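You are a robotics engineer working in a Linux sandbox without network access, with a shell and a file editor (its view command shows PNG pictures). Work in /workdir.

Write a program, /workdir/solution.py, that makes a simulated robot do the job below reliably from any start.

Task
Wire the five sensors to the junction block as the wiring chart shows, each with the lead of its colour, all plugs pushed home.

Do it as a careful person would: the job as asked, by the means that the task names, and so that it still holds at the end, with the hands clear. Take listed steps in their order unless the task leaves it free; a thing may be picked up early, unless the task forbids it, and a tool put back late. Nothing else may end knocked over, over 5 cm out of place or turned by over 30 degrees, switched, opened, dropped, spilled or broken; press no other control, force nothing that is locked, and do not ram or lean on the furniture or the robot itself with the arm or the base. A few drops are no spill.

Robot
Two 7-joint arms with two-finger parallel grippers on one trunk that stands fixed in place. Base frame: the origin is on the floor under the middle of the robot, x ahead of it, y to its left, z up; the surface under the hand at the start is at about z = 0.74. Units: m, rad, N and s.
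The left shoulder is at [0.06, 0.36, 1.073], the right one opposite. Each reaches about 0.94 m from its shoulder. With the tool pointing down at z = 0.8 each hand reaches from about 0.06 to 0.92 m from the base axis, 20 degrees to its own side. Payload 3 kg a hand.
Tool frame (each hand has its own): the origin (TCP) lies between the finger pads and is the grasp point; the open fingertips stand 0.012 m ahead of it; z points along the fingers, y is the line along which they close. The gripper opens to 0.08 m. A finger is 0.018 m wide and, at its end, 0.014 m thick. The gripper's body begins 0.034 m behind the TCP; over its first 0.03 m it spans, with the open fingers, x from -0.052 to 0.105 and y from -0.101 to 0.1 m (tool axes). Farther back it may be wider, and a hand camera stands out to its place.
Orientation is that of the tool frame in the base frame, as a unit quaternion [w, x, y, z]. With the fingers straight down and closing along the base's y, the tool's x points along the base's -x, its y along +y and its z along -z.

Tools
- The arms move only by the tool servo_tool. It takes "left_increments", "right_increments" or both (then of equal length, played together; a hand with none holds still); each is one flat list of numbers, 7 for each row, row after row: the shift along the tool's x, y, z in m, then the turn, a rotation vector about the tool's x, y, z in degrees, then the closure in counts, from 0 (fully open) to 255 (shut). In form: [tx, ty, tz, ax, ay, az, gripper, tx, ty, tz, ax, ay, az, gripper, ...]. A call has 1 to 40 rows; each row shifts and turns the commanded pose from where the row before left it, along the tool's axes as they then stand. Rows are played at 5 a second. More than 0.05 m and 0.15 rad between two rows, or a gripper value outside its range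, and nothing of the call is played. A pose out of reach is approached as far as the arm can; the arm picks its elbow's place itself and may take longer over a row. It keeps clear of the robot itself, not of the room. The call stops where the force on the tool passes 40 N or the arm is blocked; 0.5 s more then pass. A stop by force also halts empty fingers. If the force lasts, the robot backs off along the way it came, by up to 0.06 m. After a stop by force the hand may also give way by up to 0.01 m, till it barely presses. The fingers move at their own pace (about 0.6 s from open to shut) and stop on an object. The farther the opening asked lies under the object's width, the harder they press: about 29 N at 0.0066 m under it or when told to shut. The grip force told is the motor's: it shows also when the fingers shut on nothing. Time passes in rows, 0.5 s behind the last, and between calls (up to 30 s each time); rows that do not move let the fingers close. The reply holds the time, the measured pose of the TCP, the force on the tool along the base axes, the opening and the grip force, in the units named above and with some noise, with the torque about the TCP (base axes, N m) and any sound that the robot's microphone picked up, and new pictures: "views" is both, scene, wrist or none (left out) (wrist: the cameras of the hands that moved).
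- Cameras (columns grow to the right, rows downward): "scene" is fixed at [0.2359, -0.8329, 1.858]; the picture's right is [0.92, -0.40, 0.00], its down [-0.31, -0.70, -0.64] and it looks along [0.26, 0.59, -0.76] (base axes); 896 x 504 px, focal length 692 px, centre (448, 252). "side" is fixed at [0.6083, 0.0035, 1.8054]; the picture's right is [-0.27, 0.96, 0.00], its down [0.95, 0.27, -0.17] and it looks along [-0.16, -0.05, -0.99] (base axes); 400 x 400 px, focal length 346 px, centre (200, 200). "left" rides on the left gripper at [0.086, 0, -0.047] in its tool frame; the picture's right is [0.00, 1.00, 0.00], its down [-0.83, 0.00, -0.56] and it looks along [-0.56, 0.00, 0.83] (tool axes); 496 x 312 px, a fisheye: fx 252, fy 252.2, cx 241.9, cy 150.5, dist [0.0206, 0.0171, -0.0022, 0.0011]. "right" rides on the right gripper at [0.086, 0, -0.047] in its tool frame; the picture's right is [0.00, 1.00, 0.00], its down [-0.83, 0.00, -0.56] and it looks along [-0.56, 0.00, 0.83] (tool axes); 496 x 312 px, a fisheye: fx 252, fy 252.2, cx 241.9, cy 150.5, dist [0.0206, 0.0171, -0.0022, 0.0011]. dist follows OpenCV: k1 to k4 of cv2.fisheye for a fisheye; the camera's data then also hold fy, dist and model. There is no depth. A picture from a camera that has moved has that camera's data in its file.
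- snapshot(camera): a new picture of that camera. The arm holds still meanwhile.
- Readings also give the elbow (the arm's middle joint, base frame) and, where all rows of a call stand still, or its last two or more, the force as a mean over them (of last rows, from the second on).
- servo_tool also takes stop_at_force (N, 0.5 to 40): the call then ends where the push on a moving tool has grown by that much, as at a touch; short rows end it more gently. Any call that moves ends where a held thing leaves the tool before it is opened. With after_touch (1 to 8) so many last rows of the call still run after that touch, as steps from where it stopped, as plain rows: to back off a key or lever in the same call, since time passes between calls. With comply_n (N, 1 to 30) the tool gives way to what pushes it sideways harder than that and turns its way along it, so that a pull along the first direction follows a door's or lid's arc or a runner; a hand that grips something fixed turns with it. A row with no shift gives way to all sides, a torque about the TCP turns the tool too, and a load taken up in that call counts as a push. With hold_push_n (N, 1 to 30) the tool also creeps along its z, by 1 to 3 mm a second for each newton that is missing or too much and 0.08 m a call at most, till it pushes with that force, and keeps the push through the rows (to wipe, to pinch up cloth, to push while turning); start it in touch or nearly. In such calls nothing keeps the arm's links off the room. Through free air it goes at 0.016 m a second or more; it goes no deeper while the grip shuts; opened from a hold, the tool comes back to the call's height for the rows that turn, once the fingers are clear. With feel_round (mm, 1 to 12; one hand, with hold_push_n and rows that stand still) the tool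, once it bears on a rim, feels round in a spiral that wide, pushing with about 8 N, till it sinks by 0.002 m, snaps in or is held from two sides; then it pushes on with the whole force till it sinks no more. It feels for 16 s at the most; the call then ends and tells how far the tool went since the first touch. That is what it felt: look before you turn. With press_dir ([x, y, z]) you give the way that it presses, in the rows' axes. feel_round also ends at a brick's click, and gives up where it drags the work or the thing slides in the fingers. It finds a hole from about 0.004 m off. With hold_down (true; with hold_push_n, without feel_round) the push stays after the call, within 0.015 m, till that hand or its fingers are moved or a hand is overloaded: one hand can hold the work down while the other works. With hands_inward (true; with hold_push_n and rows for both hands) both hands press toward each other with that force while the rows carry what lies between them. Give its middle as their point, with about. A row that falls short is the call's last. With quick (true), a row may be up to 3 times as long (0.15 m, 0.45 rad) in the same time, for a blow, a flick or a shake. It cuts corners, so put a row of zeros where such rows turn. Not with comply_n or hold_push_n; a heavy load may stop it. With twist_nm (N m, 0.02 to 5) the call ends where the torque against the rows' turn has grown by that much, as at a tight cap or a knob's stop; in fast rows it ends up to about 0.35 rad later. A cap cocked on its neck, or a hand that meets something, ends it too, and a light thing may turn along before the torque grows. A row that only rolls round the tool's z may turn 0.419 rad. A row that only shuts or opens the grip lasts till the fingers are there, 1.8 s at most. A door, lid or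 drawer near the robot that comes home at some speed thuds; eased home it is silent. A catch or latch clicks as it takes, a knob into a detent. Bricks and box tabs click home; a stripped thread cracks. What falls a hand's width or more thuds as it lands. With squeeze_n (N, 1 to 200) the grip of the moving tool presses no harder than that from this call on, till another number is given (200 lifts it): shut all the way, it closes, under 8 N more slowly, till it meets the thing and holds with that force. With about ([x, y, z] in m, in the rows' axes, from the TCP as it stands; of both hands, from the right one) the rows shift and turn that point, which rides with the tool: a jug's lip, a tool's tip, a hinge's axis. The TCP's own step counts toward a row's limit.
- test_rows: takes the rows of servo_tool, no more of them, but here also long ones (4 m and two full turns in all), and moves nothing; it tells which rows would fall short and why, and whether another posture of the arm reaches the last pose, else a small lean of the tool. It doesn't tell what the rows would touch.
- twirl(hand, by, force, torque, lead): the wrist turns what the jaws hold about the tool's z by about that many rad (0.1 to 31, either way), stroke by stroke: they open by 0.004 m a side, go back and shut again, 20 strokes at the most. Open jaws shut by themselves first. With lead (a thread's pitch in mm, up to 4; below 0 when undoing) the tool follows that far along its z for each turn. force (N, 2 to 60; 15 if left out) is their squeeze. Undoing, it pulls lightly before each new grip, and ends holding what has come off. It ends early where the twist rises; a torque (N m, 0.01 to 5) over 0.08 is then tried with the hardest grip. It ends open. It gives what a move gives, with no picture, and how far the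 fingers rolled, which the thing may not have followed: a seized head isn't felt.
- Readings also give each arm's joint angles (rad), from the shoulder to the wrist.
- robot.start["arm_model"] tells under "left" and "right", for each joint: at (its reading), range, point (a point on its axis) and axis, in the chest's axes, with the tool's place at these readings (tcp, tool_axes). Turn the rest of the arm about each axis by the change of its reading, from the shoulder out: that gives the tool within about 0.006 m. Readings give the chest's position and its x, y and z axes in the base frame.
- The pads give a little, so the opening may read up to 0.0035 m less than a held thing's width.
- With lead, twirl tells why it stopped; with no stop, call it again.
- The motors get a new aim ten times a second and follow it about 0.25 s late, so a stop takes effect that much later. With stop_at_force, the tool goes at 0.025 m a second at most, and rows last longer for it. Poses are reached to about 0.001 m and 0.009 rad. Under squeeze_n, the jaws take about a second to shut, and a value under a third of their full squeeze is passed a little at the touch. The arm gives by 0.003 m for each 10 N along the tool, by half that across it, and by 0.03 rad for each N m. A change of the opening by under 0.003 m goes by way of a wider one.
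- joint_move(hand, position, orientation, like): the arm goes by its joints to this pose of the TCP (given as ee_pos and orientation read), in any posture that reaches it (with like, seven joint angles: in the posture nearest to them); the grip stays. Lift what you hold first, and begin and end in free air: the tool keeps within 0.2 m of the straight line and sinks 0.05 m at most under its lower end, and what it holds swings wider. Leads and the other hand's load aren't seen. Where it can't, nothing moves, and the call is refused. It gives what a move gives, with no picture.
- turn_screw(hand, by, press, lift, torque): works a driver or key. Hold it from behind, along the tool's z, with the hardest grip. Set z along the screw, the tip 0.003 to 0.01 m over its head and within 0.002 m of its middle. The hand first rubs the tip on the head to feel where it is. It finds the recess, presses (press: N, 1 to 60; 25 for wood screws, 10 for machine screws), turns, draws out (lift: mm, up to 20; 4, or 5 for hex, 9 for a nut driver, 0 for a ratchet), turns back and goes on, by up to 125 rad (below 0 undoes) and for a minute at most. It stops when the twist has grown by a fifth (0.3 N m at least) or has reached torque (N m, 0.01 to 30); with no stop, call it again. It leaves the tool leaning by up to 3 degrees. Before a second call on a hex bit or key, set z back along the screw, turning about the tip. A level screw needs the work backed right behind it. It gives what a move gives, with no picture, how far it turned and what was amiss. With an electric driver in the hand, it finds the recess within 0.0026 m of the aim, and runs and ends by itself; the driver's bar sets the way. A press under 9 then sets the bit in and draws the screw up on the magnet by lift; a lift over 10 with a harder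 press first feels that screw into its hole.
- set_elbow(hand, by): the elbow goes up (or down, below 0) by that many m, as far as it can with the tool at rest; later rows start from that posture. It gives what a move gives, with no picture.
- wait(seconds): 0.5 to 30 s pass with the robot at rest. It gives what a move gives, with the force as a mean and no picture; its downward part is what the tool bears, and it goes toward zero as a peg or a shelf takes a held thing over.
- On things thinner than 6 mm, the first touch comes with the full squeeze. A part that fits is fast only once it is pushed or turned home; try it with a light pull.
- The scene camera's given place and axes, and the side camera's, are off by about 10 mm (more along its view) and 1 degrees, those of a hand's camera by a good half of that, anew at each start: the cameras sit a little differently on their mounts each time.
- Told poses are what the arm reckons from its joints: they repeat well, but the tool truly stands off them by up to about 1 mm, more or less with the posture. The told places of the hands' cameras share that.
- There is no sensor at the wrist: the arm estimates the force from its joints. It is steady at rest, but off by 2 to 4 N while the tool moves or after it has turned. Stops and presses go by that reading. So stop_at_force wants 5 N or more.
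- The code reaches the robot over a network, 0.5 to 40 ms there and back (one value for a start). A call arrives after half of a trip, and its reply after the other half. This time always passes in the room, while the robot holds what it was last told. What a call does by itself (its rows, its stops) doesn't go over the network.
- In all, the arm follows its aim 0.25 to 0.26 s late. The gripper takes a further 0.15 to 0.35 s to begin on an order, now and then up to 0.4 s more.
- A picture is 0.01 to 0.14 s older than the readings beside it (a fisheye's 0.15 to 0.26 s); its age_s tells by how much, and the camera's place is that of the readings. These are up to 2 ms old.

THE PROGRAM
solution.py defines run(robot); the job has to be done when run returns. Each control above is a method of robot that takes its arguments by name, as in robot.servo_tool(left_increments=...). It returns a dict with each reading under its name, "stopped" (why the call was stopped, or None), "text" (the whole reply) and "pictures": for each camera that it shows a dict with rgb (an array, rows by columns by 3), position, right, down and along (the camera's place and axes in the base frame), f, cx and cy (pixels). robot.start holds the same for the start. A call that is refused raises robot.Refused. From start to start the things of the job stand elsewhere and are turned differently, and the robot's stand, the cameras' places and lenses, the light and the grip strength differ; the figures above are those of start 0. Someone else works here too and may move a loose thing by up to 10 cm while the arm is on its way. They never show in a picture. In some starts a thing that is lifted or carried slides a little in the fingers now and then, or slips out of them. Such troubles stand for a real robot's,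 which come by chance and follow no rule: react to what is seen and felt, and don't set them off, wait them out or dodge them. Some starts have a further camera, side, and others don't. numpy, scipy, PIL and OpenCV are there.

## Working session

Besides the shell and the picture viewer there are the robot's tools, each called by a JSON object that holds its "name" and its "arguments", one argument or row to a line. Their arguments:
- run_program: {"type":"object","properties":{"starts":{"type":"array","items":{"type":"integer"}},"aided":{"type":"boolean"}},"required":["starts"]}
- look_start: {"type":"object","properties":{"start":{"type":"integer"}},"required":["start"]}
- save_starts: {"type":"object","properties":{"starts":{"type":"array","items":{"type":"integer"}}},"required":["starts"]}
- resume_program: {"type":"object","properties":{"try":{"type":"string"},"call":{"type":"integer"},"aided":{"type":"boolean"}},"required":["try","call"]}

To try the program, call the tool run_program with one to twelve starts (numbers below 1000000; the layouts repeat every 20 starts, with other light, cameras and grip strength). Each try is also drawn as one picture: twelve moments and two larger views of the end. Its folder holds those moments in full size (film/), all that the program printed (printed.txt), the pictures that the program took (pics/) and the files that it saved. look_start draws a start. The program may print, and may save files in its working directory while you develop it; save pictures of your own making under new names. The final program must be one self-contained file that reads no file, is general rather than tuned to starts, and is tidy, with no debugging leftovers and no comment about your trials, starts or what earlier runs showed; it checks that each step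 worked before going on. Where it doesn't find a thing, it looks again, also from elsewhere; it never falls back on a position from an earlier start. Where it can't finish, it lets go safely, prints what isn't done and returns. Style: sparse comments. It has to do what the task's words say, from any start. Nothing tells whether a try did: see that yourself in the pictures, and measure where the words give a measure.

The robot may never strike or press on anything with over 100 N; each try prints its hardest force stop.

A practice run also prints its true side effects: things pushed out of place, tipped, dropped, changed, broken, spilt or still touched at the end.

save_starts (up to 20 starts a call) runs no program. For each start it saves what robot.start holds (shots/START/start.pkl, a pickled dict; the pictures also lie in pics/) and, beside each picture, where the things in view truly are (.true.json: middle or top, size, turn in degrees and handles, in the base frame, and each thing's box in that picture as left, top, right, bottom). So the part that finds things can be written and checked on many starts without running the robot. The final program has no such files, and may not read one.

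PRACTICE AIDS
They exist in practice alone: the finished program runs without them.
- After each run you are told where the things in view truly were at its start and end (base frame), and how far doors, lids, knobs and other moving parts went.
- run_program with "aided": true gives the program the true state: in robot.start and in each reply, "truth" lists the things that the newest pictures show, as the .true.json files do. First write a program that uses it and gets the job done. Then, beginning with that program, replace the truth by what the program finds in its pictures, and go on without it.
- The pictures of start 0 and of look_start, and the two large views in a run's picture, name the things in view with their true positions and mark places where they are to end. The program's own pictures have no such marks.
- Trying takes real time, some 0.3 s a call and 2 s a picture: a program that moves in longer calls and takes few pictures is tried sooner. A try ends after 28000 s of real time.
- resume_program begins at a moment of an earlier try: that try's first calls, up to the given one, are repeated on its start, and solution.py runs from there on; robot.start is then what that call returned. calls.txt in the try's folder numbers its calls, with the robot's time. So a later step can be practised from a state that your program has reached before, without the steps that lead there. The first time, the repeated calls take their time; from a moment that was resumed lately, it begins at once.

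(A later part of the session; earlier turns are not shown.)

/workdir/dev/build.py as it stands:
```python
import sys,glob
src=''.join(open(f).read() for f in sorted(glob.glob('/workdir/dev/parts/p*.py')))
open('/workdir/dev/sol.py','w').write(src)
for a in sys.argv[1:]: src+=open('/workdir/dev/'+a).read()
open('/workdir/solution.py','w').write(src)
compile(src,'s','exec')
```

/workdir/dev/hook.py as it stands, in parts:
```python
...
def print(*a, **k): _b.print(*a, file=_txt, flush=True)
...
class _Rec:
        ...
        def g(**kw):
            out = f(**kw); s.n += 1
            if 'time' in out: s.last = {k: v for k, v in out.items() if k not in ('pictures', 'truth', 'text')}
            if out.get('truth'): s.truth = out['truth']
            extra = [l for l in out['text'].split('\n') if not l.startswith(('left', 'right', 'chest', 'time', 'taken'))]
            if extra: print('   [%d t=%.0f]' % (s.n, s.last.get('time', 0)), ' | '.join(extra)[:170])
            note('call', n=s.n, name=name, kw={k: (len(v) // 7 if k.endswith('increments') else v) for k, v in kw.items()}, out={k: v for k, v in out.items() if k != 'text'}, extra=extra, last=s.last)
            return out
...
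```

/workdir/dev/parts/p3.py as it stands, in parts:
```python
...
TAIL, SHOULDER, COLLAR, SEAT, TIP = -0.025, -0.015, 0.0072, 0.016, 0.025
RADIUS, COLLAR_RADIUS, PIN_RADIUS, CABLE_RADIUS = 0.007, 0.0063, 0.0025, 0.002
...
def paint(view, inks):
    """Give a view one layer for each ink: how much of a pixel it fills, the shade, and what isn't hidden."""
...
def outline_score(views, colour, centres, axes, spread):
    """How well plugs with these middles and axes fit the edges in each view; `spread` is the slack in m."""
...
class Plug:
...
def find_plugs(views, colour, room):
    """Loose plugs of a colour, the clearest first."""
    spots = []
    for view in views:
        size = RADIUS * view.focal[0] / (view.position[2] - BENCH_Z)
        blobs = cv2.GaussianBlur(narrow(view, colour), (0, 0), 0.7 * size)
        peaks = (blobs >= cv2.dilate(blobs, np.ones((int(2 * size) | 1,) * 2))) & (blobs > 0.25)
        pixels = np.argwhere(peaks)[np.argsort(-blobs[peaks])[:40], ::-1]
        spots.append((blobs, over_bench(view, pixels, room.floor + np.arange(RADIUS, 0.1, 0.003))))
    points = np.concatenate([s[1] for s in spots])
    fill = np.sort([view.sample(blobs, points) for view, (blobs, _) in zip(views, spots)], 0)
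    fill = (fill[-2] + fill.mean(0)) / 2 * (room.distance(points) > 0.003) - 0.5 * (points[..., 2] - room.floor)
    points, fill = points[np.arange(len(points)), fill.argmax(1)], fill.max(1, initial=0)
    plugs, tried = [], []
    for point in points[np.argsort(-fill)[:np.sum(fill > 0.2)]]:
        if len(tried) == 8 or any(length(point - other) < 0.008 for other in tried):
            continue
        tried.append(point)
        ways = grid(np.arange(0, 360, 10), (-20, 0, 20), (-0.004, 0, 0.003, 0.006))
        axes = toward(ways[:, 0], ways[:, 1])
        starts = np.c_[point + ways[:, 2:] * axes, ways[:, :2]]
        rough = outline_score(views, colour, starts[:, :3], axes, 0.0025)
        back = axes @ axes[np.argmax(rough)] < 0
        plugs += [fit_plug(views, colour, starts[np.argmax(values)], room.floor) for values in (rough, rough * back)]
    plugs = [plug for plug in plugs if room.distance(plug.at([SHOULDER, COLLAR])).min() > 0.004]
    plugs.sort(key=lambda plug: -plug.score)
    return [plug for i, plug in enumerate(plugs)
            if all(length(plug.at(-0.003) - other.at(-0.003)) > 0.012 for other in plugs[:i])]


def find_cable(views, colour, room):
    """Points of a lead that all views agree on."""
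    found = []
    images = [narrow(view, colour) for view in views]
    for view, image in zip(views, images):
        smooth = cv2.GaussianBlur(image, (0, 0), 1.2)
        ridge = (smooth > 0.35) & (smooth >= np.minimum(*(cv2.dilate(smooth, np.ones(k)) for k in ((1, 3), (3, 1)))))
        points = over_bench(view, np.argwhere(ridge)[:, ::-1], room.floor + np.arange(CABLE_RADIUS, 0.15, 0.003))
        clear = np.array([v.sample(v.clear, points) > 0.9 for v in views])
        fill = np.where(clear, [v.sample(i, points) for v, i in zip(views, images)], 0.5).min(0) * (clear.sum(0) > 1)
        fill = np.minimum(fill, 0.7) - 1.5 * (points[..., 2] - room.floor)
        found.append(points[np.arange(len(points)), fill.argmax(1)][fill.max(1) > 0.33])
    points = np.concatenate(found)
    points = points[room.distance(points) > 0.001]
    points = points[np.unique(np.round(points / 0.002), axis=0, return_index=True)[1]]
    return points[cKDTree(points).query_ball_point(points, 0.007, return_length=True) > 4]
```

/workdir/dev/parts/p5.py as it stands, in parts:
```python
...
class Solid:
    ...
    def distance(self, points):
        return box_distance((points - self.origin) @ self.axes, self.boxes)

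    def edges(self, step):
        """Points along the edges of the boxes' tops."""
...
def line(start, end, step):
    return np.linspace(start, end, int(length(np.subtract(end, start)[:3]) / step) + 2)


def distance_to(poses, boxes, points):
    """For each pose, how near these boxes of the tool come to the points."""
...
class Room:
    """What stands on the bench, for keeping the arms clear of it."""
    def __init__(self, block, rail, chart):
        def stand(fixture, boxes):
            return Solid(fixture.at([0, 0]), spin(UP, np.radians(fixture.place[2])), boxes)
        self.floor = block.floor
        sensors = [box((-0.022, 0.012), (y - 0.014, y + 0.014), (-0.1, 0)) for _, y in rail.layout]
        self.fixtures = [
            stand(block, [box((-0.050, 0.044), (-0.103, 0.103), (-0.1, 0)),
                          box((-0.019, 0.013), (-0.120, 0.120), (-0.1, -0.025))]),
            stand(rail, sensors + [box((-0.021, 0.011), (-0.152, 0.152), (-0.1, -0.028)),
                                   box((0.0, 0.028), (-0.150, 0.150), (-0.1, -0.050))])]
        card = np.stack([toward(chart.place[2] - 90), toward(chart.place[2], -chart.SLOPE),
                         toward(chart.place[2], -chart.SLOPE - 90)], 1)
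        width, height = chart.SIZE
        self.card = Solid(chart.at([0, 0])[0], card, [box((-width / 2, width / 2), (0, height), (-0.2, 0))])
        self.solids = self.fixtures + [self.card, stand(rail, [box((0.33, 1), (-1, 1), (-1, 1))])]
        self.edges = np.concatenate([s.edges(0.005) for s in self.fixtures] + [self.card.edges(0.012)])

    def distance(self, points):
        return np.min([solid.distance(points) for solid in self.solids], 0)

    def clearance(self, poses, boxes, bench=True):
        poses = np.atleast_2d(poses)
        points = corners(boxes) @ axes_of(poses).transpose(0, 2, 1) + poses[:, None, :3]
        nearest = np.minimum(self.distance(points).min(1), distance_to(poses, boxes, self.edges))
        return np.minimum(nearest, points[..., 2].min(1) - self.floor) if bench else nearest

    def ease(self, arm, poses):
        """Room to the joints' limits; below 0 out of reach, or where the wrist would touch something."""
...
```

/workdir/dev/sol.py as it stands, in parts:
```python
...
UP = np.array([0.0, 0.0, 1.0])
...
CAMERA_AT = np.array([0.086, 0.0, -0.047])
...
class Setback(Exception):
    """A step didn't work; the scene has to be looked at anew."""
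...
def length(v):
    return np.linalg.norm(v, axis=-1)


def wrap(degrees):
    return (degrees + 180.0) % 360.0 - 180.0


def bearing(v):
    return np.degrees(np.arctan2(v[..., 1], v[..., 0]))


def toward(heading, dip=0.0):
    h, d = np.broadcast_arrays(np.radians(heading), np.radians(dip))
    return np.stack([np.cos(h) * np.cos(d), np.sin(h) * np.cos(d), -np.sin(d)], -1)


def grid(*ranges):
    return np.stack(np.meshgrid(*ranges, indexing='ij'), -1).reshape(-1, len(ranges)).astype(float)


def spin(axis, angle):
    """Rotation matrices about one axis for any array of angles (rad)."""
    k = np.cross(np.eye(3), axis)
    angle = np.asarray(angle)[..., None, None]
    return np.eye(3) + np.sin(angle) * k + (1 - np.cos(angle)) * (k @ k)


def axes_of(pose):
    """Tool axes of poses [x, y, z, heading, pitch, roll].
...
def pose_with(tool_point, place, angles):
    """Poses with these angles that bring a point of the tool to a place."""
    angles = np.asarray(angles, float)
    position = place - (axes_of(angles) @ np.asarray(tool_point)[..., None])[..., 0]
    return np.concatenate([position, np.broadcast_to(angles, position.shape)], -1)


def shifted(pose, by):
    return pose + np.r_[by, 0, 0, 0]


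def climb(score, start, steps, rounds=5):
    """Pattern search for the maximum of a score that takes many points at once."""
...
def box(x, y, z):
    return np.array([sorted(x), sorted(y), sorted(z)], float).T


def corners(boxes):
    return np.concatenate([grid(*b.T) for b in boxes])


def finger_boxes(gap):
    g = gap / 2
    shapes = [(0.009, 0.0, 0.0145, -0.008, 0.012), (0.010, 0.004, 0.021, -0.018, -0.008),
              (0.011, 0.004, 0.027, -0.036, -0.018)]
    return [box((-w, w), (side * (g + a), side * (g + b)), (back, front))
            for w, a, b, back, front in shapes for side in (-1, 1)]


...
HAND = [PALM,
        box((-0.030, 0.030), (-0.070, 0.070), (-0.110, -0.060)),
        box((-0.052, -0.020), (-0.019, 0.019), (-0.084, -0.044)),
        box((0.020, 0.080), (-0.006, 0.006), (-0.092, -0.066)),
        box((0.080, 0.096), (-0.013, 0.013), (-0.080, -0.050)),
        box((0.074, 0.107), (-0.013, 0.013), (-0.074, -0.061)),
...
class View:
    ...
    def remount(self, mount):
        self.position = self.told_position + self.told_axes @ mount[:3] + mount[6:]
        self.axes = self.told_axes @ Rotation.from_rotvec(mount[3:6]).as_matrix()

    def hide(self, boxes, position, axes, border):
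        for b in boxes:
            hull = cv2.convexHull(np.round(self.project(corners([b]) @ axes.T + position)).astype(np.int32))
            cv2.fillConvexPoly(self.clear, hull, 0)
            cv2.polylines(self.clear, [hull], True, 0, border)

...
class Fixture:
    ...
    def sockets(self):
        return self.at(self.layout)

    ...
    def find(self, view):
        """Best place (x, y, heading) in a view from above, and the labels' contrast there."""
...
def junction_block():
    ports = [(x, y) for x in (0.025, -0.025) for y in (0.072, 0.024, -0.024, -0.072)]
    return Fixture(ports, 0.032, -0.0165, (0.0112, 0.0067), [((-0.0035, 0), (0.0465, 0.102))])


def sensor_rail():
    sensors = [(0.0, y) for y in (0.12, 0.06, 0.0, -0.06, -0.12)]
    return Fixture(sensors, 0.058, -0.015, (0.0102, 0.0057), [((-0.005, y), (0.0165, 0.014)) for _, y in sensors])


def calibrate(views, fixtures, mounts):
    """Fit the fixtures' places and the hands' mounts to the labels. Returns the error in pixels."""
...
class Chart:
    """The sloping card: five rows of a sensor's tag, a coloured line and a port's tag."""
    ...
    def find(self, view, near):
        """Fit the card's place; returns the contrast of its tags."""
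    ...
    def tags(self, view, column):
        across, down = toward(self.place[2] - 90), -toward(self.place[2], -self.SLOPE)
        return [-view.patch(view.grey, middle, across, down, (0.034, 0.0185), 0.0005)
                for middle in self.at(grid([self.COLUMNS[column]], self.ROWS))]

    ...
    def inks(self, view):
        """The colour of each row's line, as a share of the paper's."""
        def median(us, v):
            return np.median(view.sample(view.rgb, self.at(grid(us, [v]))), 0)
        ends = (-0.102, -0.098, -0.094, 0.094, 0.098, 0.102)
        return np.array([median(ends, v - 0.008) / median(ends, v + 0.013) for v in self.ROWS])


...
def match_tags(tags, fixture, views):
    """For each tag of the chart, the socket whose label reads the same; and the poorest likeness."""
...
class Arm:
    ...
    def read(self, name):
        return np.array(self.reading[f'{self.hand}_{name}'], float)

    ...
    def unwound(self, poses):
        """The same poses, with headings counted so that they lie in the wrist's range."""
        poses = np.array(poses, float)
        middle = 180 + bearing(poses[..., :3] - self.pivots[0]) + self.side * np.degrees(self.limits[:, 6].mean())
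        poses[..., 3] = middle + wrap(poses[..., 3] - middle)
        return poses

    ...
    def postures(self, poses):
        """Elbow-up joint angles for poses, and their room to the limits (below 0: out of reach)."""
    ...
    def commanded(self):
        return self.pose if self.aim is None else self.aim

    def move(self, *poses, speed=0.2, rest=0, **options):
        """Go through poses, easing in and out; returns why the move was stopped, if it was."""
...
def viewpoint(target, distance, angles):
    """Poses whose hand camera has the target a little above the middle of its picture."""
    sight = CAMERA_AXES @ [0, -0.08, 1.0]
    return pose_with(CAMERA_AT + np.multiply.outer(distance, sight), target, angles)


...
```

View /workdir/v/a.png

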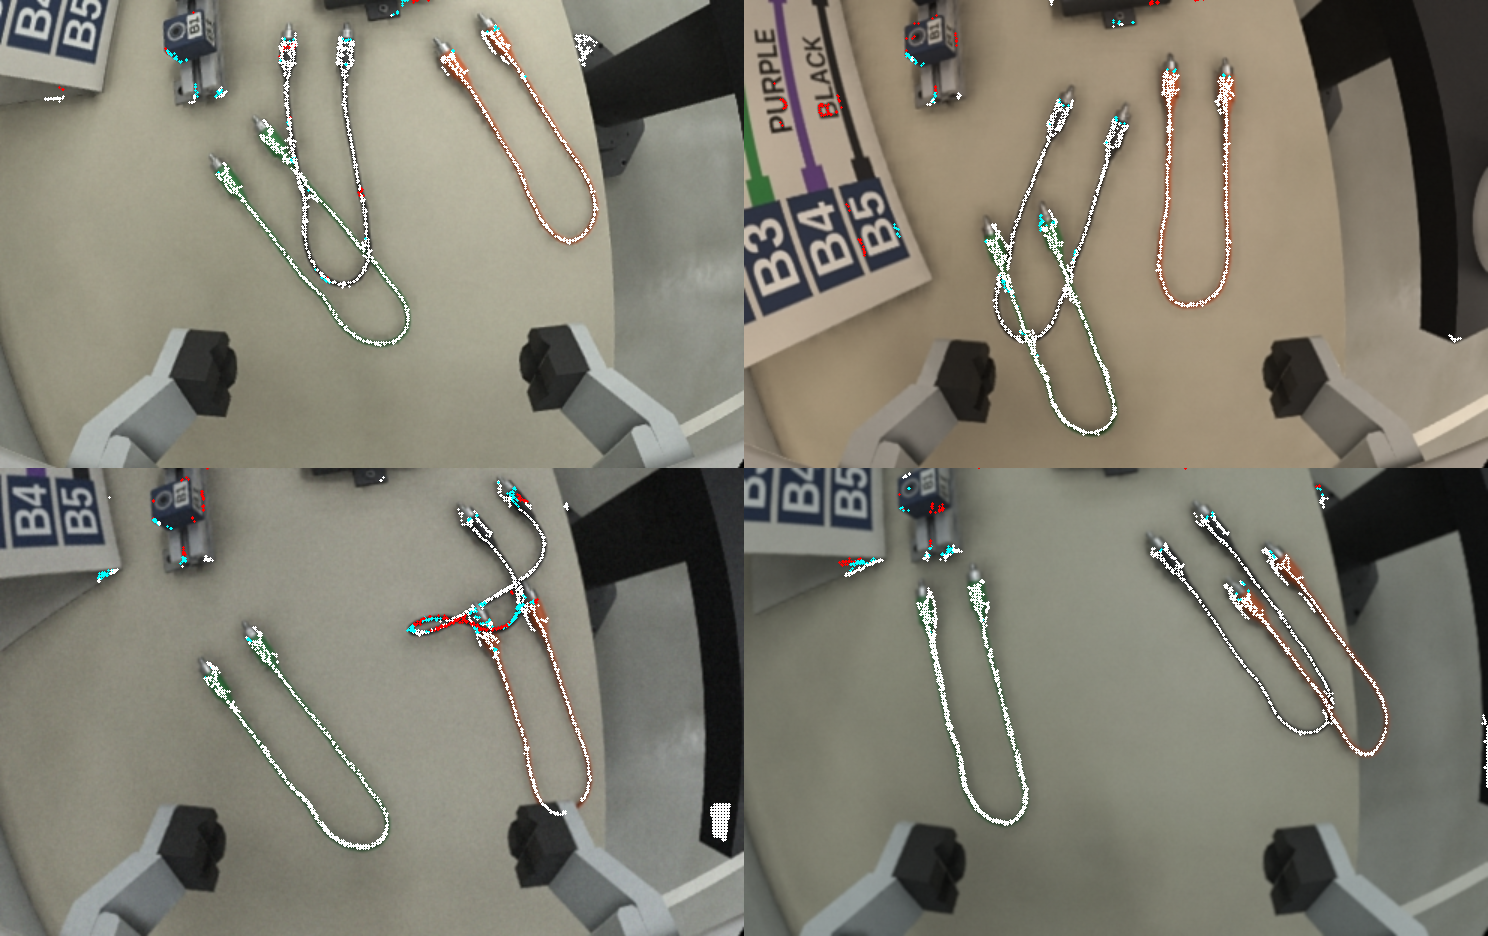

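```bash
cd /workdir/dev && python3 - <<'E'
s=open('parts/p3.py').read()
s=s.replace("""    plugs = [plug for plug in plugs if room.distance(plug.at([SHOULDER, COLLAR])).min() > 0.004]
""","""    plugs = [plug for plug in plugs if room.vacant(plug.at([SHOULDER, COLLAR]), 0.004).all()]
""").replace("(room.distance(points) > 0.003)","room.vacant(points, 0.003)").replace("points[room.distance(points) > 0.001]","points[room.vacant(points, 0.001)]")
s+='''def fit_held(view, colour, pose):
    """The plug between the pads, in tool axes, from a view along the jaws' line."""
    axes = axes_of(pose)

    def in_tool(x):
        axis = np.stack([np.cos(np.radians(x[..., 2])), 0 * x[..., 2], np.sin(np.radians(x[..., 2]))], -1)
        return x[..., :1] * axis + x[..., 1:2] * np.cross(axis, [0, 1, 0]), axis

    def score(spread):
        def at(x):
            centres, ways = in_tool(x)
            return outline_score([view], colour, centres @ axes.T + pose[:3], ways @ axes.T, spread)
        return at

    starts = grid(np.arange(-0.02, 0.031, 0.0025), np.arange(-0.012, 0.019, 0.002), np.arange(-40, 140, 6))
    rough = np.argsort(-score(0.002)(starts))[:8]
    best, value = max((climb(score(0), starts[i], (0.001, 0.001, 3), 4) for i in rough), key=lambda fit: fit[1])
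    return Plug(*in_tool(best), value)


'''
open('parts/p3.py','w').write(s)
s=open('parts/p5.py').read()
s=s.replace("""
    def clearance(self""","""
    def vacant(self, points, margin):
        return (self.distance(points) > margin) & (self.card.distance(points) > 0.015)

    def headroom(self, poses, boxes):
        \"\"\"How far the hand keeps from the space that plugged-in cables may take up.\"\"\"
        points = corners(boxes) @ axes_of(poses).transpose(0, 2, 1) + poses[:, None, :3]
        return self.canopy.distance(points).min(1)

    def clearance(self""")
s=s.replace("""        self.solids = self""","""        self.canopy = stand(block, [box((-0.06, 0.19), (-0.15, 0.15), (-0.1, 0.115)),
                                    box((-0.09, 0.2), (-0.21, 0.21), (-0.1, 0.06))])
        self.solids = self""")
open('parts/p5.py','w').write(s)
E
cat > parts/p6.py <<'E'
# ---------------------------------------------------------------- plans

OPEN, LOOSE = 0.08, 0.026
GRIP_TILT = 47.0
HANG = 0.31


def shortfall(value, wanted):
    return np.maximum(1 - value / wanted, 0)


def held_as(tilt, along=-0.007, under=0.0083):
    axis = np.array([np.cos(np.radians(tilt)), 0, np.sin(np.radians(tilt))])
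    return Plug(-along * axis + under * np.cross(axis, [0, 1, 0]), axis)


class Lead:
    def __init__(self, colour, name, port, sensor):
        self.colour, self.name = colour, name
        self.sockets = (port, sensor)
        self.seated = [False, False]
        self.last_seen = None
        self.setbacks = 0


class Scan:
    """What a few views of one part of the bench show."""

    def __init__(self, views, room):
        self.views, self.room = views, room
        self.cables = [find_cable(views, colour, room) for colour in range(len(views[0].layers))]

    def plugs(self, lead):
        plugs = [p for p in find_plugs(self.views, lead.colour, self.room) if p.score > 0.3 and not any(
            seated and length(p.centre - socket) < 0.03 for seated, socket in zip(lead.seated, lead.sockets))]
        return [p for p in plugs if p.score > 0.75 * plugs[0].score][:lead.seated.count(False)]


class Grasp:
    def __init__(self, room, arm, plug, others, cables):
        """The best way for an arm to take a plug that lies among other plugs and cables."""
        self.arm, self.plug = arm, plug
        dip = -np.degrees(np.arcsin(plug.axis[2]))
        leans = np.r_[grid([0], (GRIP_TILT, 41, 20, 0, -20)), grid([180], (30, 0, -20))]
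        leans[0, 1] = np.clip(GRIP_TILT + 8 - dip, -30, GRIP_TILT)
        turn, pitch, skew, along, gap = np.array(
            [(*lean, *rest) for lean in leans
             for rest in grid((0, -15, 15), (-0.007, -0.011, -0.003, 0.002, 0.008), (0.03, 0.022))]).T
        along = along * (1 - 0.3 * (pitch < 35))
        poses = np.c_[plug.at(along), bearing(plug.axis) + turn + skew, pitch, 0 * pitch]
        lowest = (axes_of(poses)[:, 2] @ corners(finger_boxes(0)).T).min(1)
        poses[:, 2] = np.maximum(poses[:, 2] + 0.003, room.floor + 0.0004 - lowest)
        poses = arm.unwound(poses)
        tilt = np.where(turn == 0, pitch + dip, -90)
        cost = np.where(tilt < 39, 12, np.maximum(GRIP_TILT - tilt, 0) / 4) + np.abs(skew) / 10
        cost += (np.abs(along + 0.007) / 0.005) ** 2 * np.where(tilt < 39, 0.1, 1) + (gap < 0.03) * (0.5 + np.abs(skew))
        cost += 30 * shortfall(room.ease(arm, poses[::10]), 0.15).repeat(10)
        cost += 30 * shortfall(room.clearance(poses, HAND), 0.006)
        cost += 10 * shortfall(distance_to(poses, HAND, others) - RADIUS, 0.002)
        for width in np.unique(gap):
            some = gap == width
            fingers = finger_boxes(width)
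            jaws = fingers + [box((-0.009, 0.009), (-width / 2, width / 2), (-0.008, 0.012))]
            cost[some] += 30 * shortfall(room.clearance(poses[some], fingers, bench=False), 0.002)
            cost[some] += 10 * shortfall(distance_to(poses[some], jaws, others) - RADIUS, 0.003)
            cost[some] += 8 * shortfall(distance_to(poses[some], jaws, cables) - CABLE_RADIUS, 0.003) ** 2
        best = np.argmin(cost)
        self.pose, self.gap, self.cost, self.upright = poses[best], gap[best], cost[best], tilt[best] >= 39


class Insertion:
    """The headings with which an arm can stand a held plug in a socket."""
    HEADINGS = np.arange(60, 301, 5.0)

    def __init__(self, room, arm, held, socket):
        pitch = np.degrees(np.arctan2(held.axis[2], held.axis[0])) - 90
        self.arm = arm
        self.boxes = HAND + finger_boxes(LOOSE)
        self.poses = arm.unwound(pose_with(held.centre, socket + SEAT * UP, grid(self.HEADINGS + room.heading, [pitch], [0])))
        self.base = (10 * shortfall(room.ease(arm, self.poses), 0.3) ** 2
                     + 20 * shortfall(room.clearance(self.poses, HAND), 0.012) ** 2
                     + 20 * shortfall(distance_to(self.poses, HAND, room.card.edges(0.012)), 0.03) ** 2
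                     + 30 * shortfall(room.clearance(self.poses, finger_boxes(0.014)), 0.001)
                     + ((self.HEADINGS - 180 + 20 * arm.side) / 100) ** 2)

    def crowding(self, socket):
        """The cost that a plug in another socket adds to each heading."""
        plug = distance_to(self.poses, self.boxes, socket + np.outer([0.015, 0.03, 0.035], UP)) - RADIUS
        cable = [distance_to(self.poses, self.boxes, socket[None] + height * UP) for height in (0.05, 0.065, 0.08)]
        return 20 * shortfall(plug, 0.005) ** 2 + np.array([1.5, 0.7, 0.3]) @ shortfall(np.array(cable), 0.015)


# ---------------------------------------------------------------- the job

class Job:
    def __init__(self, robot):
        self.robot = robot
        self.reading = dict(robot.start)
        self.arms = {arm.side: arm for arm in (Arm(robot, hand, self.reading) for hand in ('right', 'left'))}
        self.block, self.rail, self.chart = junction_block(), sensor_rail(), Chart()
        self.room = self.inks = None
        self.leads = []

    def taken(self):
        return [socket for lead in self.leads for socket, seated in zip(lead.sockets, lead.seated) if seated]

    # moving and looking

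    def go(self, arm, *poses, **options):
        stop = arm.move(*poses, **options)
        if stop:
            raise Setback(f'a move of the {arm.hand} arm ended early: {stop}')

    def margin(self, poses):
        boxes = HAND + finger_boxes(OPEN)
        margin = self.room.clearance(poses, boxes)
        return np.minimum(margin, self.room.headroom(poses, boxes) + 0.025) if self.taken() else margin

    def travel(self, arm, goal, **options):
        """Go to a pose, by a way as high as it has to be."""
        start, goal = arm.commanded(), arm.unwound(goal)
        way = []
        for lift in np.arange(0, 0.3, 0.03) if self.room else ():
            level = min(start[2], goal[2]) + lift
            way = [shifted(pose, max(level - pose[2], 0) * UP) for pose in (start, goal)]
            if self.margin(np.linspace(*way, 16)).min() > 0.02:
                break
        self.go(arm, *way, goal, **options)

    def park(self, arm):
        rest = np.array([0.42, 0.45 * arm.side, 1.08, 180, 0, 0])
        if length(arm.commanded()[:3] - rest[:3]) > 0.01:
            self.travel(arm, rest)

    def look(self, arm, target, distance, heading, pitch, roll=0):
        offsets = grid((0, 0.04, 0.08, 0.13), np.arange(-80, 81, 20), np.arange(-45, 16, 15), [0])
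        poses = arm.unwound(viewpoint(target, distance + offsets[:, 0], offsets[:, 1:] + [heading, pitch, roll]))
        cost = length(offsets / [0.05, 30, 20, 1])
        cost += 3 * shortfall(self.room.ease(arm, poses), 0.25) + 12 * shortfall(self.margin(poses), 0.04)
        self.travel(arm, poses[np.argmin(cost)], rest=1)
        view = arm.look()
        return view if self.inks is None else paint(view, self.inks)

    def scan(self, arm, target, distance, heading):
        self.park(self.arms[-arm.side])
        arm.closure = 0
        return Scan([self.look(arm, target, distance, heading, pitch, roll * arm.side)
                     for pitch, roll in ((15, -17), (15, 17), (42, 0))], self.room)

    # the survey

    def survey(self):
        block, rail, chart, arm = self.block, self.rail, self.chart, self.arms[-1]
        self.park(self.arms[1])
        self.travel(arm, viewpoint(np.array([0.6, 0, 0.76]), 0.38, [180, 20, 0]), rest=1)
        block.place, value = block.find(arm.look())
        facing = block.place[2] + 180
        poses = arm.unwound(viewpoint(block.at([0.25, 0]) + 0.06 * UP, 0.38, grid([facing], np.arange(-10, -31, -5), [0])))
        self.travel(arm, poses[np.argmax(np.minimum(arm.postures(poses)[1], 0.2))], rest=1)
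        views = [arm.look()]
        rail.place, value = rail.find(views[0])
        near = np.r_[rail.at([0.1, 0])[:2], rail.place[2]]
        chart.find(views[0], near)
        self.room = Room(block, rail, chart)
        middle = block.at([0.06, 0])
        sides = []
        for arm in self.arms.values():
            self.park(self.arms[-arm.side])
            views += [self.look(arm, *spot) for spot in (
                (block.at([0, 0]), 0.15, facing, 20), (rail.at([-0.02, 0]), 0.17, facing, 10),
                (middle, 0.24, facing - arm.side * 85, 0), (middle, 0.3, facing, -15),
                (middle, 0.24, facing + arm.side * 75, -10))]
            sides.append([self.look(arm, block.at([0.02, 0.27 * arm.side]), 0.3, facing + 80 * arm.side, pitch, roll * arm.side)
                          for pitch, roll in ((15, -17), (15, 17), (42, 0))])
        error = calibrate(views, [block, rail], {arm.hand: arm.mount for arm in self.arms.values()})
        for arm in self.arms.values():
            arm.aim = None
        value = chart.find(views[0], near)
        self.room = Room(block, rail, chart)
        self.inks = chart.inks(views[0])
        (sensors, a), (ports, b) = (match_tags(chart.tags(views[0], i), f, views) for i, f in enumerate((rail, block)))
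        self.leads = [Lead(row, f'B{s + 1} to X{p + 1}', block.sockets()[p], rail.sockets()[s])
                      for row, (s, p) in enumerate(zip(sensors, ports))]
        debug('survey', self, error, value, a, b)
        for arm, side in zip(self.arms.values(), sides):
            for view in side:
                view.remount(arm.mount)
                paint(view, self.inks)
            self.note(Scan(side, self.room))

    def note(self, scan):
        for lead in self.leads:
            plugs = scan.plugs(lead)
            if plugs and (lead.last_seen is None or sum(p.score for p in plugs) > lead.last_seen.score):
                lead.last_seen = Plug(np.mean([p.centre for p in plugs], 0), plugs[0].axis, sum(p.score for p in plugs))

    # the order of the leads

    def choose(self):
        """The lead to wire next, and the side from which its sensor is to be reached."""
        ends = [(lead, end) for lead in self.leads for end in (0, 1)]
        if not hasattr(self, 'tables'):
            self.tables = {}
            for (lead, end), arm in itertools.product(ends, self.arms.values()):
                way = Insertion(self.room, arm, held_as(GRIP_TILT), lead.sockets[end])
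                self.tables[lead, end, arm.side] = way.base, {
                    other: sum(map(way.crowding, other.sockets)) for other in self.leads if other is not lead}

        def cost(lead, end, side, before):
            base, crowding = self.tables[lead, end, side]
            return np.min(base + sum(crowding[other] for other in before))

        def total(order):
            return sum(min(cost(lead, end, side, done + list(order[:i])) for side in self.arms)
                       for i, lead in enumerate(order) for end in (0, 1))

        done = [lead for lead in self.leads if all(lead.seated)]
        left = [lead for lead in self.leads if not all(lead.seated) and lead.setbacks < 3]
        if not left:
            return None, None
        order = min(itertools.permutations(left), key=lambda order: total(order) - 1000 * any(order[0].seated))
        debug('order', [l.name for l in order], total(order))
        return order[0], min(self.arms, key=lambda side: cost(order[0], 1, side, done))

    # handling a lead

    def locate(self, lead):
        seen = lead.last_seen
        arm = self.arms[1 if (seen.centre - self.block.at([0, 0])) @ self.block.left > 0 else -1]
        scan = self.scan(arm, seen.centre, 0.2, bearing(seen.axis))
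        plugs = scan.plugs(lead)
        debug('plugs', lead, plugs)
        if not plugs:
            raise Setback(f'no loose plug of lead {lead.name} is in sight')
        everyone = plugs + [p for other in self.leads if other is not lead and not all(other.seated)
                            for p in scan.plugs(other)]
        grasps = []
        for plug in plugs:
            others = np.reshape([p.at([-0.012, -0.004, 0.004, 0.012]) for p in everyone if p is not plug], (-1, 3))
            cables = []
            for colour, points in enumerate(scan.cables):
                own = plug.at(np.linspace(-0.04 if colour == lead.colour else 0.012, TIP, 30))
                cables.append(points[cKDTree(own).query(points)[0] > 0.009])
            grasps.append(Grasp(self.room, arm, plug, others, np.concatenate(cables)))
        grasp = min(grasps, key=lambda g: g.cost)
        debug('grasps', grasps)
        lead.last_seen = grasp.plug
        if grasp.cost > 30:
            raise Setback(f'no plug of lead {lead.name} can be reached')
        return grasp

    def pick(self, lead, grasp):
        arm, plug = grasp.arm, grasp.plug
        arm.closure = round(255 * (1 - grasp.gap / OPEN))
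        self.travel(arm, shifted(grasp.pose, 0.04 * UP), rest=1)
        view = paint(arm.look(), self.inks)

        def score(x):
            return outline_score([view], lead.colour, plug.centre + np.c_[x[:, :2], 0 * x[:, 0]],
                                 spin(UP, np.radians(x[:, 2])) @ plug.axis, 0.001)
        change, value = climb(score, [0, 0, 0], (0.001, 0.001, 2), 3)
        debug('recheck', change, value)
        if value < 0.6 * plug.score or length(change[:2]) > 0.004:
            raise Setback(f'lead {lead.name} has moved')
        pose = grasp.pose + [change[0], change[1], 0, change[2], 0, 0]
        self.go(arm, shifted(pose, 0.018 * UP))
        stop = arm.move(pose, speed=0.015, stop_at_force=7)
        debug('down', arm, pose, stop)
        if stop and arm.pose[2] > pose[2] + 0.003:
            raise Setback('the hand met something on its way down')
        arm.jaws(0, 3)
        debug('closed', arm)
        self.check_hold(arm)
        self.go(arm, shifted(arm.commanded(), 0.04 * UP), speed=0.08)

    def check_hold(self, arm):
        if not 0.0105 < arm.gap < 0.0145:
            raise Setback(f'the {arm.hand} hand holds no plug')

    def lay_tail(self, arm, lead, side):
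        """Lift the whole lead, and lay its other plug down on one side of the block."""
        block, facing = self.block, self.room.heading + 180
        spot = block.at([-0.03, 0.38 * side])
        spot[2] = self.room.floor
        high = self.room.floor + HANG + 0.07
        start = arm.commanded()
        raised = np.r_[start[:2] - 0.03 * toward(start[3])[:2], high, start[3], -30, 0]
        across = (start[:3] - block.at([0, 0])) @ block.left * side < 0
        way = [np.r_[block.at([-0.13, y * side])[:2], high, facing, -30, 0] for y in (-0.17, 0.17)] * int(across)
        heading = facing + 50 * side
        over = np.r_[(spot + 0.05 * toward(heading))[:2], high, heading, -30, 0]
        self.go(arm, raised, speed=0.12)
        self.check_hold(arm)
        debug('hang', lead, arm)
        self.go(arm, *arm.unwound(way + [over]), speed=0.12)
        debug('hang', lead, arm)
        low = np.r_[block.at([-0.06, 0.17 * side])[:2], self.room.floor + 0.2, heading, -30, 0]
        self.go(arm, *arm.unwound([shifted(over, -0.06 * UP), low]), speed=0.1)
        lead.last_seen = Plug(spot - 0.03 * side * block.left, side * block.left)

    def inspect(self, arm, lead, side):
        """Show the held plug to the other hand's camera; returns it in tool axes."""
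        other, facing = self.arms[-arm.side], self.room.heading + 180
        spot = self.block.at([-0.07, 0.08 * side]) + 0.17 * UP
        self.travel(arm, np.r_[spot, facing, 0, 35 * arm.side], speed=0.15)
        self.travel(other, pose_with(CAMERA_AT, spot - 0.18 * toward(self.room.heading + 90 * arm.side, 38),
                                     [facing, 18, 45 * other.side]), rest=1)
        self.check_hold(arm)
        view, pose = paint(other.look(), self.inks), arm.pose
        view.hide(finger_boxes(arm.gap), pose[:3], axes_of(pose), 3)
        held = fit_held(view, lead.colour, pose)
        debug('held', lead, arm, held)
        self.park(other)
        return held

    def insert(self, arm, held, socket):
        way = Insertion(self.room, arm, held, socket)
        cost = way.base + sum(map(way.crowding, self.taken()))
        home = way.poses[np.argmin(cost)]
        debug('insertion', home, cost.min(), self.room.heading)
        if cost.min() > 30:
            return False
        self.travel(arm, shifted(home, 0.035 * UP), speed=0.15)
        self.check_hold(arm)
        stop = arm.move(shifted(home, 0.013 * UP), speed=0.025, stop_at_force=8)
        debug('hover', arm, home, socket, stop)
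        stop = stop or arm.move(shifted(home, 0.004 * UP), speed=0.008, stop_at_force=8)
        debug('entered', arm, home, stop)
        snapped = False
        if arm.pose[2] < home[2] + 0.0065:
            for depth in (0.004, 0.007, 0.010):
                stop = arm.move(shifted(home, -depth * UP), speed=0.008, stop_at_force=25)
                snapped = 'snap' in self.reading['text']
                debug('pushed', arm, home, stop)
                if snapped or stop:
                    break
        if not snapped:
            self.go(arm, shifted(home, 0.035 * UP), speed=0.05)
            return False
        self.go(arm, np.r_[home[:2], arm.pose[2], home[3:]], speed=0.03)
        arm.jaws(LOOSE, 2)
        back = -axes_of(home)[:, 2]
        self.go(arm, shifted(home, 0.04 * back), shifted(home, 0.1 * back + 0.02 * UP), speed=0.08)
        return True

    def plug_in(self, lead, side):
        grasp = self.locate(lead)
        arm, end = grasp.arm, lead.seated.index(False)
        self.pick(lead, grasp)
        if not any(lead.seated):
            self.lay_tail(arm, lead, side)
        for _ in range(2):
            if self.insert(arm, self.inspect(arm, lead, side), lead.sockets[end]):
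                lead.seated[end] = True
                return
        raise Setback(f'a plug of lead {lead.name} did not go in')

    def work(self):
        self.survey()
        while True:
            lead, side = self.choose()
            if lead is None:
                break
            try:
                self.plug_in(lead, side)
            except Setback as why:
                print(why)
                debug('setback', self, lead)
                lead.setbacks += 1
                for arm in self.arms.values():
                    if arm.closure:
                        arm.jaws(LOOSE)
                        arm.move(shifted(arm.pose, 0.05 * UP))
        for arm in self.arms.values():
            self.park(arm)
        debug('end', self)


def run(robot):
    Job(robot).work()
E
python3 - <<'E'
s=open('/workdir/dev/parts/p5.py').read()
s=s.replace("        self.floor = block.floor\n","        self.floor, self.heading = block.floor, block.place[2]\n")
open('/workdir/dev/parts/p5.py','w').write(s)
E
cat > dbg.py <<'E'
NAMES = ['yellow', 'orange', 'green', 'purple', 'black']
def _true(colour, fresh=False):
    if fresh and REC.truth: REC.snapshot(camera='scene')
    return np.array([x['centre'] for x in (REC.truth or []) if x['name'] == NAMES[colour] + ' plug']).reshape(-1, 3)
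def _mm(v): return np.round(np.asarray(v) * 1000, 1)
def _loc(p): return _mm((p - _JOB.block.at([0, 0]) + 0.032 * UP) @ spin(UP, np.radians(_JOB.block.place[2]))).round()
def _err(p, T): return _mm(p - T[np.argmin(length(T - p))]) if len(T) else ''
def debug(kind, *a):
    global _JOB, _LEAD
    t = '%d t=%.0f' % (REC.n, REC.last.get('time', 0))
    if kind == 'survey':
        _JOB = j = a[0]
        print(t, 'survey', np.round(a[1:], 2), j.block.place, j.block.floor, [l.name for l in j.leads], [_mm(x.mount[6:]) for x in j.arms.values()])
        note('cal', mounts={x.hand: x.mount for x in j.arms.values()}, block=j.block.place, rail=j.rail.place, floor=j.block.floor, chart=j.chart.place, inks=j.inks)
    elif kind == 'plugs':
        _LEAD = a[0]
        print(t, '== plugs', NAMES[a[0].colour], a[0].seated, *[('%.2f' % p.score, _loc(p.centre), 'dip %.0f' % -np.degrees(np.arcsin(p.axis[2])), _err(p.centre, _true(a[0].colour))) for p in a[1]])
    elif kind == 'grasps':
        print(t, 'grasps', *['%s cost %.1f along %.0f gap %.0f ang %s |' % (g.arm.hand, g.cost, 1000 * (g.pose[:3] - g.plug.centre) @ g.plug.axis, 1000 * g.gap, np.round([g.pose[3], wrap(g.pose[3] - bearing(g.plug.axis)), g.pose[4]])) for g in a[0]])
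    elif kind in ('down', 'entered', 'pushed'):
        print(t, kind, _mm((a[0].pose - a[1])[:3]), a[0].read('force'), a[2])
    elif kind == 'closed': print(t, kind, _mm(a[0].gap), a[0].read('grip_force'))
    elif kind == 'hang':
        T = _true(a[0].colour, True); p = a[1].pose
        print(t, kind, _loc(p[:3]), *_mm((T - p[:3]) @ spin(UP, np.radians(p[3]))).round())
    elif kind == 'held':
        p = a[1].pose; R = axes_of(p); h = a[2]; T = (_true(a[0].colour) - p[:3]) @ R
        print(t, kind, '%.2f' % h.score, 'along %.1f under %.1f tilt %.1f' % (-1000 * h.centre @ h.axis, 1000 * h.centre @ np.cross(h.axis, [0, 1, 0]), np.degrees(np.arctan2(h.axis[2], h.axis[0]))), _err(h.centre, T), _mm(a[1].gap))
        note('held', n=REC.n, colour=a[0].colour, pose=p, gap=a[1].gap, centre=h.centre, axis=h.axis, score=h.score)
    elif kind == 'hover':
        T = _true(_LEAD.colour, True); want = a[2] + SEAT * UP + (a[0].pose - a[1])[:3]
        tilt = [x['tilt'] for x in (REC.truth or []) if x['name'].endswith('plug') and length(x['centre'] - want) < 0.02]
        print(t, kind, _err(want, T), tilt, a[3])
    elif kind == 'setback':
        print(t, 'SETBACK', NAMES[a[1].colour], *[_loc(q) for q in _true(a[1].colour, True)], 'hands', *[(_loc(x.pose[:3]), _mm(x.gap)) for x in a[0].arms.values()])
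    elif kind == 'end':
        _b.print(t, 'seated', sum(sum(l.seated) for l in a[0].leads), 'setbacks', [l.setbacks for l in a[0].leads]); print(t, 'END', [l.seated for l in a[0].leads])
    else: print(t, kind, *a)
E
sed -i 's/^def print(\*a, \*\*k): .*/def print(*a, **k): _b.print(" ".join(map(str, a)).replace("array", "").replace("np.float64", ""), file=_txt, flush=True)/' hook.py
python3 build.py hook.py dbg.py
```

```text
(no output)
```

{"name": "run_program", "arguments": {
  "starts": [0],
  "aided": true
}}

```text
start 0: the program ran to its end; ended at 489 s after 286 calls; force stops 0; side effects: none; picture: runs/008_start0/film.png
truly, at the start (base frame, m): yellow lead middle [0.555, -0.387, 0.743]; yellow plug middle [0.563, -0.273, 0.747], turned 161.0 degrees; yellow plug middle [0.609, -0.286, 0.747], turned -14.0 degrees; orange lead middle [0.451, 0.145, 0.743]; orange plug middle [0.38, 0.063, 0.747], turned 156.0 degrees; orange plug middle [0.422, 0.03, 0.747], turned 151.0 degrees; green lead middle [0.785, 0.236, 0.743]; green plug middle [0.719, 0.142, 0.747], turned 153.0 degrees; green plug middle [0.763, 0.123, 0.747], turned 143.0 degrees; purple lead middle [0.385, -0.298, 0.743]; purple plug middle [0.424, -0.191, 0.747], turned 145.0 degrees; purple plug middle [0.465, -0.216, 0.747], turned -30.0 degrees; black lead middle [0.45, 0.242, 0.745]; black plug middle [0.386, 0.146, 0.747], turned 159.0 degrees; black plug middle [0.441, 0.127, 0.747], turned 172.0 degrees; wiring chart middle [0.848, -0.131, 0.873], turned -88.0 degrees
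truly, at the end (base frame, m): yellow lead middle [0.568, -0.046, 0.812]; yellow plug middle [0.517, -0.176, 0.756], turned 75.0 degrees; yellow plug middle [0.482, 0.022, 0.787], turned 2.0 degrees; orange lead middle [0.464, 0.129, 0.743]; orange plug middle [0.407, 0.033, 0.747], turned 159.0 degrees; orange plug middle [0.423, 0.027, 0.747], turned -32.0 degrees; green lead middle [0.517, 0.052, 0.765]; green plug middle [0.456, 0.184, 0.751], turned 36.0 degrees; green plug middle [0.433, -0.052, 0.753], turned 176.0 degrees; purple lead middle [0.558, -0.005, 0.785]; purple plug middle [0.431, 0.052, 0.763], turned 29.0 degrees; purple plug middle [0.533, -0.026, 0.788], turned -5.0 degrees; black lead middle [0.573, -0.022, 0.793]; black plug middle [0.48, 0.114, 0.752], turned 96.0 degrees; black plug middle [0.532, -0.122, 0.787], turned 156.0 degrees
286 t=489 seated 3 setbacks [3, 3, 3, 3, 3]
```

```bash
cd /workdir && head -75 runs/008_start0/out.txt | cut -c1-200
```

```text
38 t=60 survey [0.09 0.57 0.97 0.98] [ 0.507  -0.0498 -0.0984] 0.7399480184533703 ['B1 to X5', 'B2 to X1', 'B3 to X7', 'B4 to X2', 'B5 to X4'] [([ 0.2,  0.1, -0.2]), ([-0.2, -0.1,  0.2])]
38 t=60 order ['B5 to X4', 'B4 to X2', 'B2 to X1', 'B3 to X7', 'B1 to X5'] 0.3831003223350574
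44 t=79 == plugs black [False, False] ('0.51', ([-121.,  194.,    6.]), 'dip 0', ([ 0.4, -1.1, -0.5])) ('0.50', ([-66., 175.,   7.]), 'dip 0', ([-0. , -1.3,  0.1]))
44 t=79 grasps left cost 9.3 along -11 gap 22 ang [250.   0.  47.] | left cost 3.5 along -11 gap 22 ang [254.   0.  47.] |
46 t=84 recheck [-0.0003 -0.0003 -0.5   ] 0.54885197
48 t=87 down [-0.2 -1.1  0.3] [-0.4  0.7  0.3] None
49 t=89 closed 13.0 29.0
51 t=94 hang [-56. 215. 380.] [-183.   10. -265.] [ -6.   1. -11.]
53 t=96 hang [-62. 342. 379.] [ -23.  -71. -294.] [ -5.   0. -10.]
58 t=107 held 0.53 along -8.4 under 8.4 tilt 45.5 [-0.3 -0.5  0.4] 13.0
59 t=110 insertion [  0.5238  -0.1196   0.7963 164.9016 -44.5      0.    ] 0.0025000000000000005 -0.09836148123913271
61 t=115 hover [-0.2  0.1  0.3] [1] None
63 t=117 entered [0.3 0.  6.4] [-0.9  1.2  3.5] None
   [64 t=119] heard: snap
64 t=119 pushed [ 0.5 -0.2  0.1] [-1.1  2.5  8.7] None
67 t=124 order ['B5 to X4', 'B4 to X2', 'B2 to X1', 'B3 to X7', 'B1 to X5'] 0.3831003223350574
73 t=133 == plugs black [True, False] ('0.47', ([-29., 169.,  10.]), 'dip 18', ([-0.7, -0.8, -0.8]))
73 t=133 grasps left cost 30.5 along -6 gap 30 ang [116. -15.   0.] |
no plug of lead B5 to X4 can be reached
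73 t=133 SETBACK black [-28. 170.  11.] [ 25. -72.  47.] hands (([ -86., -400.,  340.]), (80.1)) (([-30., 304., 119.]), (80.1))
74 t=133 order ['B5 to X4', 'B4 to X2', 'B2 to X1', 'B3 to X7', 'B1 to X5'] 0.3831003223350574
80 t=143 == plugs black [True, False] ('0.51', ([-28., 170.,  10.]), 'dip 19', ([-0. ,  0.5, -0.5]))
80 t=143 grasps left cost 41.3 along -9 gap 22 ang [132.   0.  20.] |
no plug of lead B5 to X4 can be reached
80 t=143 SETBACK black [-28. 170.  11.] [ 25. -72.  47.] hands (([ -86., -400.,  340.]), (80.1)) (([ 32.,  98., 192.]), (80.1))
81 t=143 order ['B5 to X4', 'B4 to X2', 'B2 to X1', 'B3 to X7', 'B1 to X5'] 0.3831003223350574
87 t=153 == plugs black [True, False] ('0.49', ([-28., 170.,  10.]), 'dip 19', ([ 0. ,  0.4, -0.5]))
87 t=153 grasps left cost 43.3 along -9 gap 30 ang [132.   0.   0.] |
no plug of lead B5 to X4 can be reached
87 t=153 SETBACK black [-28. 170.  11.] [ 25. -72.  47.] hands (([ -86., -400.,  340.]), (80.1)) (([ 33., 101., 192.]), (80.1))
88 t=153 order ['B4 to X2', 'B2 to X1', 'B3 to X7', 'B1 to X5'] 0.3806003223350575
97 t=185 == plugs purple [False, False] ('0.47', ([ -42., -166.,    7.]), 'dip 1', ([-0.1,  0.6, -0.3])) ('0.46', ([ -82., -140.,    7.]), 'dip 0', ([ 0.4,  1. , -0. ]))
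97 t=185 grasps right cost 1.5 along -7 gap 30 ang [73. 15. 47.] | right cost 3.1 along -11 gap 30 ang [72. 15. 47.] |
99 t=189 recheck [0.0003 0.0003 2.    ] 0.5514767
101 t=192 down [0.4 0.6 0.1] [ 1.4 -0.4  0.1] None
102 t=194 closed 12.7 29.0
104 t=199 hang [ -54. -200.  380.] [ -11.   40. -288.] [-7.  0. -6.]
106 t=207 hang [-63. 341. 379.] [ -65.   17. -304.] [-6. -0. -7.]
111 t=216 held 0.40 along -4.2 under 7.0 tilt 46.2 [-0.2 -0.1 -1.2] 12.7
112 t=220 insertion [  0.5251  -0.0252   0.7922 174.9016 -43.75     0.    ] 0.0625 -0.09836148123913271
114 t=228 hover [-0.8  0.2  0.3] [1] None
116 t=230 entered [ 0.4 -0.1  6. ] [-0.8 -1.4  5.5] None
   [117 t=232] heard: snap
117 t=232 pushed [ 0.1 -0.2  0.1] [-1.4 -3.  15. ] None
120 t=237 order ['B4 to X2', 'B2 to X1', 'B3 to X7', 'B1 to X5'] 0.3806003223350575
127 t=249 == plugs purple [True, False]
no loose plug of lead B4 to X2 is in sight
127 t=249 SETBACK purple [-77. 102.  20.] [26. 24. 48.] hands (([ -85., -401.,  340.]), (25.7)) (([-31., 303., 118.]), (80.1))
130 t=251 order ['B4 to X2', 'B2 to X1', 'B3 to X7', 'B1 to X5'] 0.3806003223350575
137 t=259 == plugs purple [True, False]
no loose plug of lead B4 to X2 is in sight
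137 t=259 SETBACK purple [-77. 102.  20.] [26. 24. 48.] hands (([ -85., -401.,  339.]), (25.7)) (([-30., 303., 118.]), (80.1))
140 t=261 order ['B4 to X2', 'B2 to X1', 'B3 to X7', 'B1 to X5'] 0.3806003223350575
147 t=268 == plugs purple [True, False]
no loose plug of lead B4 to X2 is in sight
147 t=268 SETBACK purple [-77. 102.  20.] [26. 24. 48.] hands (([ -85., -401.,  339.]), (25.7)) (([-30., 303., 118.]), (80.1))
150 t=270 order ['B2 to X1', 'B3 to X7', 'B1 to X5'] 0.18000000000000002
157 t=282 == plugs orange [False, False] ('0.38', ([-100.,   83.,    6.]), 'dip 0', ([ 0.1, -0.9, -0.6])) ('0.37', ([-85.,  76.,   7.]), 'dip 0', ([-0.6, -0.4, -0.4]))
157 t=282 grasps left cost 100.2 along -2 gap 22 ang [247.   0. -20.] | left cost 96.2 along -2 gap 22 ang [238.   0. -20.] |
no plug of lead B2 to X1 can be reached
157 t=282 SETBACK orange [-100.   84.    7.] [-84.  77.   7.] hands (([ -85., -401.,  339.]), (25.7)) (([-120.,  198.,  150.]), (80.1))
160 t=288 order ['B2 to X1', 'B3 to X7', 'B1 to X5'] 0.18000000000000002
167 t=297 == plugs orange [False, False] ('0.38', ([-100.,   83.,    6.]), 'dip 0', ([ 0.3, -0.9, -0.7]))
167 t=297 grasps left cost 82.3 along 1 gap 22 ang [  67. -180.   30.] |
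no plug of lead B2 to X1 can be reached
167 t=297 SETBACK orange [-100.   84.    7.] [-84.  77.   7.] hands (([ -85., -401.,  340.]), (25.7)) (([-61., 190., 121.]), (80.1))
170 t=302 order ['B2 to X1', 'B3 to X7', 'B1 to X5'] 0.18000000000000002
a move of the left arm ended early: the arm fell short
174 t=308 SETBACK orange [-100.   84.    7.] [-84.  77.   7.] hands (([ -85., -400.,  340.]), (25.7)) (([-123.,   98.,  138.]), (80.1))
177 t=310 order ['B3 to X7', 'B1 to X5'] 0.06139246852307492
184 t=320 == plugs green [False, False] ('0.42', ([212., 192.,   6.]), 'dip 0', ([-0. ,  0. , -0.7])) ('0.42', ([256., 173.,   6.]), 'dip 0', ([-0. ,  0. , -0.6]))
184 t=320 grasps left cost 51.0 along -11 gap 30 ang [262.  15.  47.] | left cost 19.6 along -7 gap 30 ang [246.   0.  41.] |
186 t=326 recheck [-0.0003 -0.0005  1.    ] 0.59090143
188 t=329 down [ 0.5 -1.1  0.3] [-0.3  0.5  0.3] None
189 t=330 closed 13.0 29.0
```

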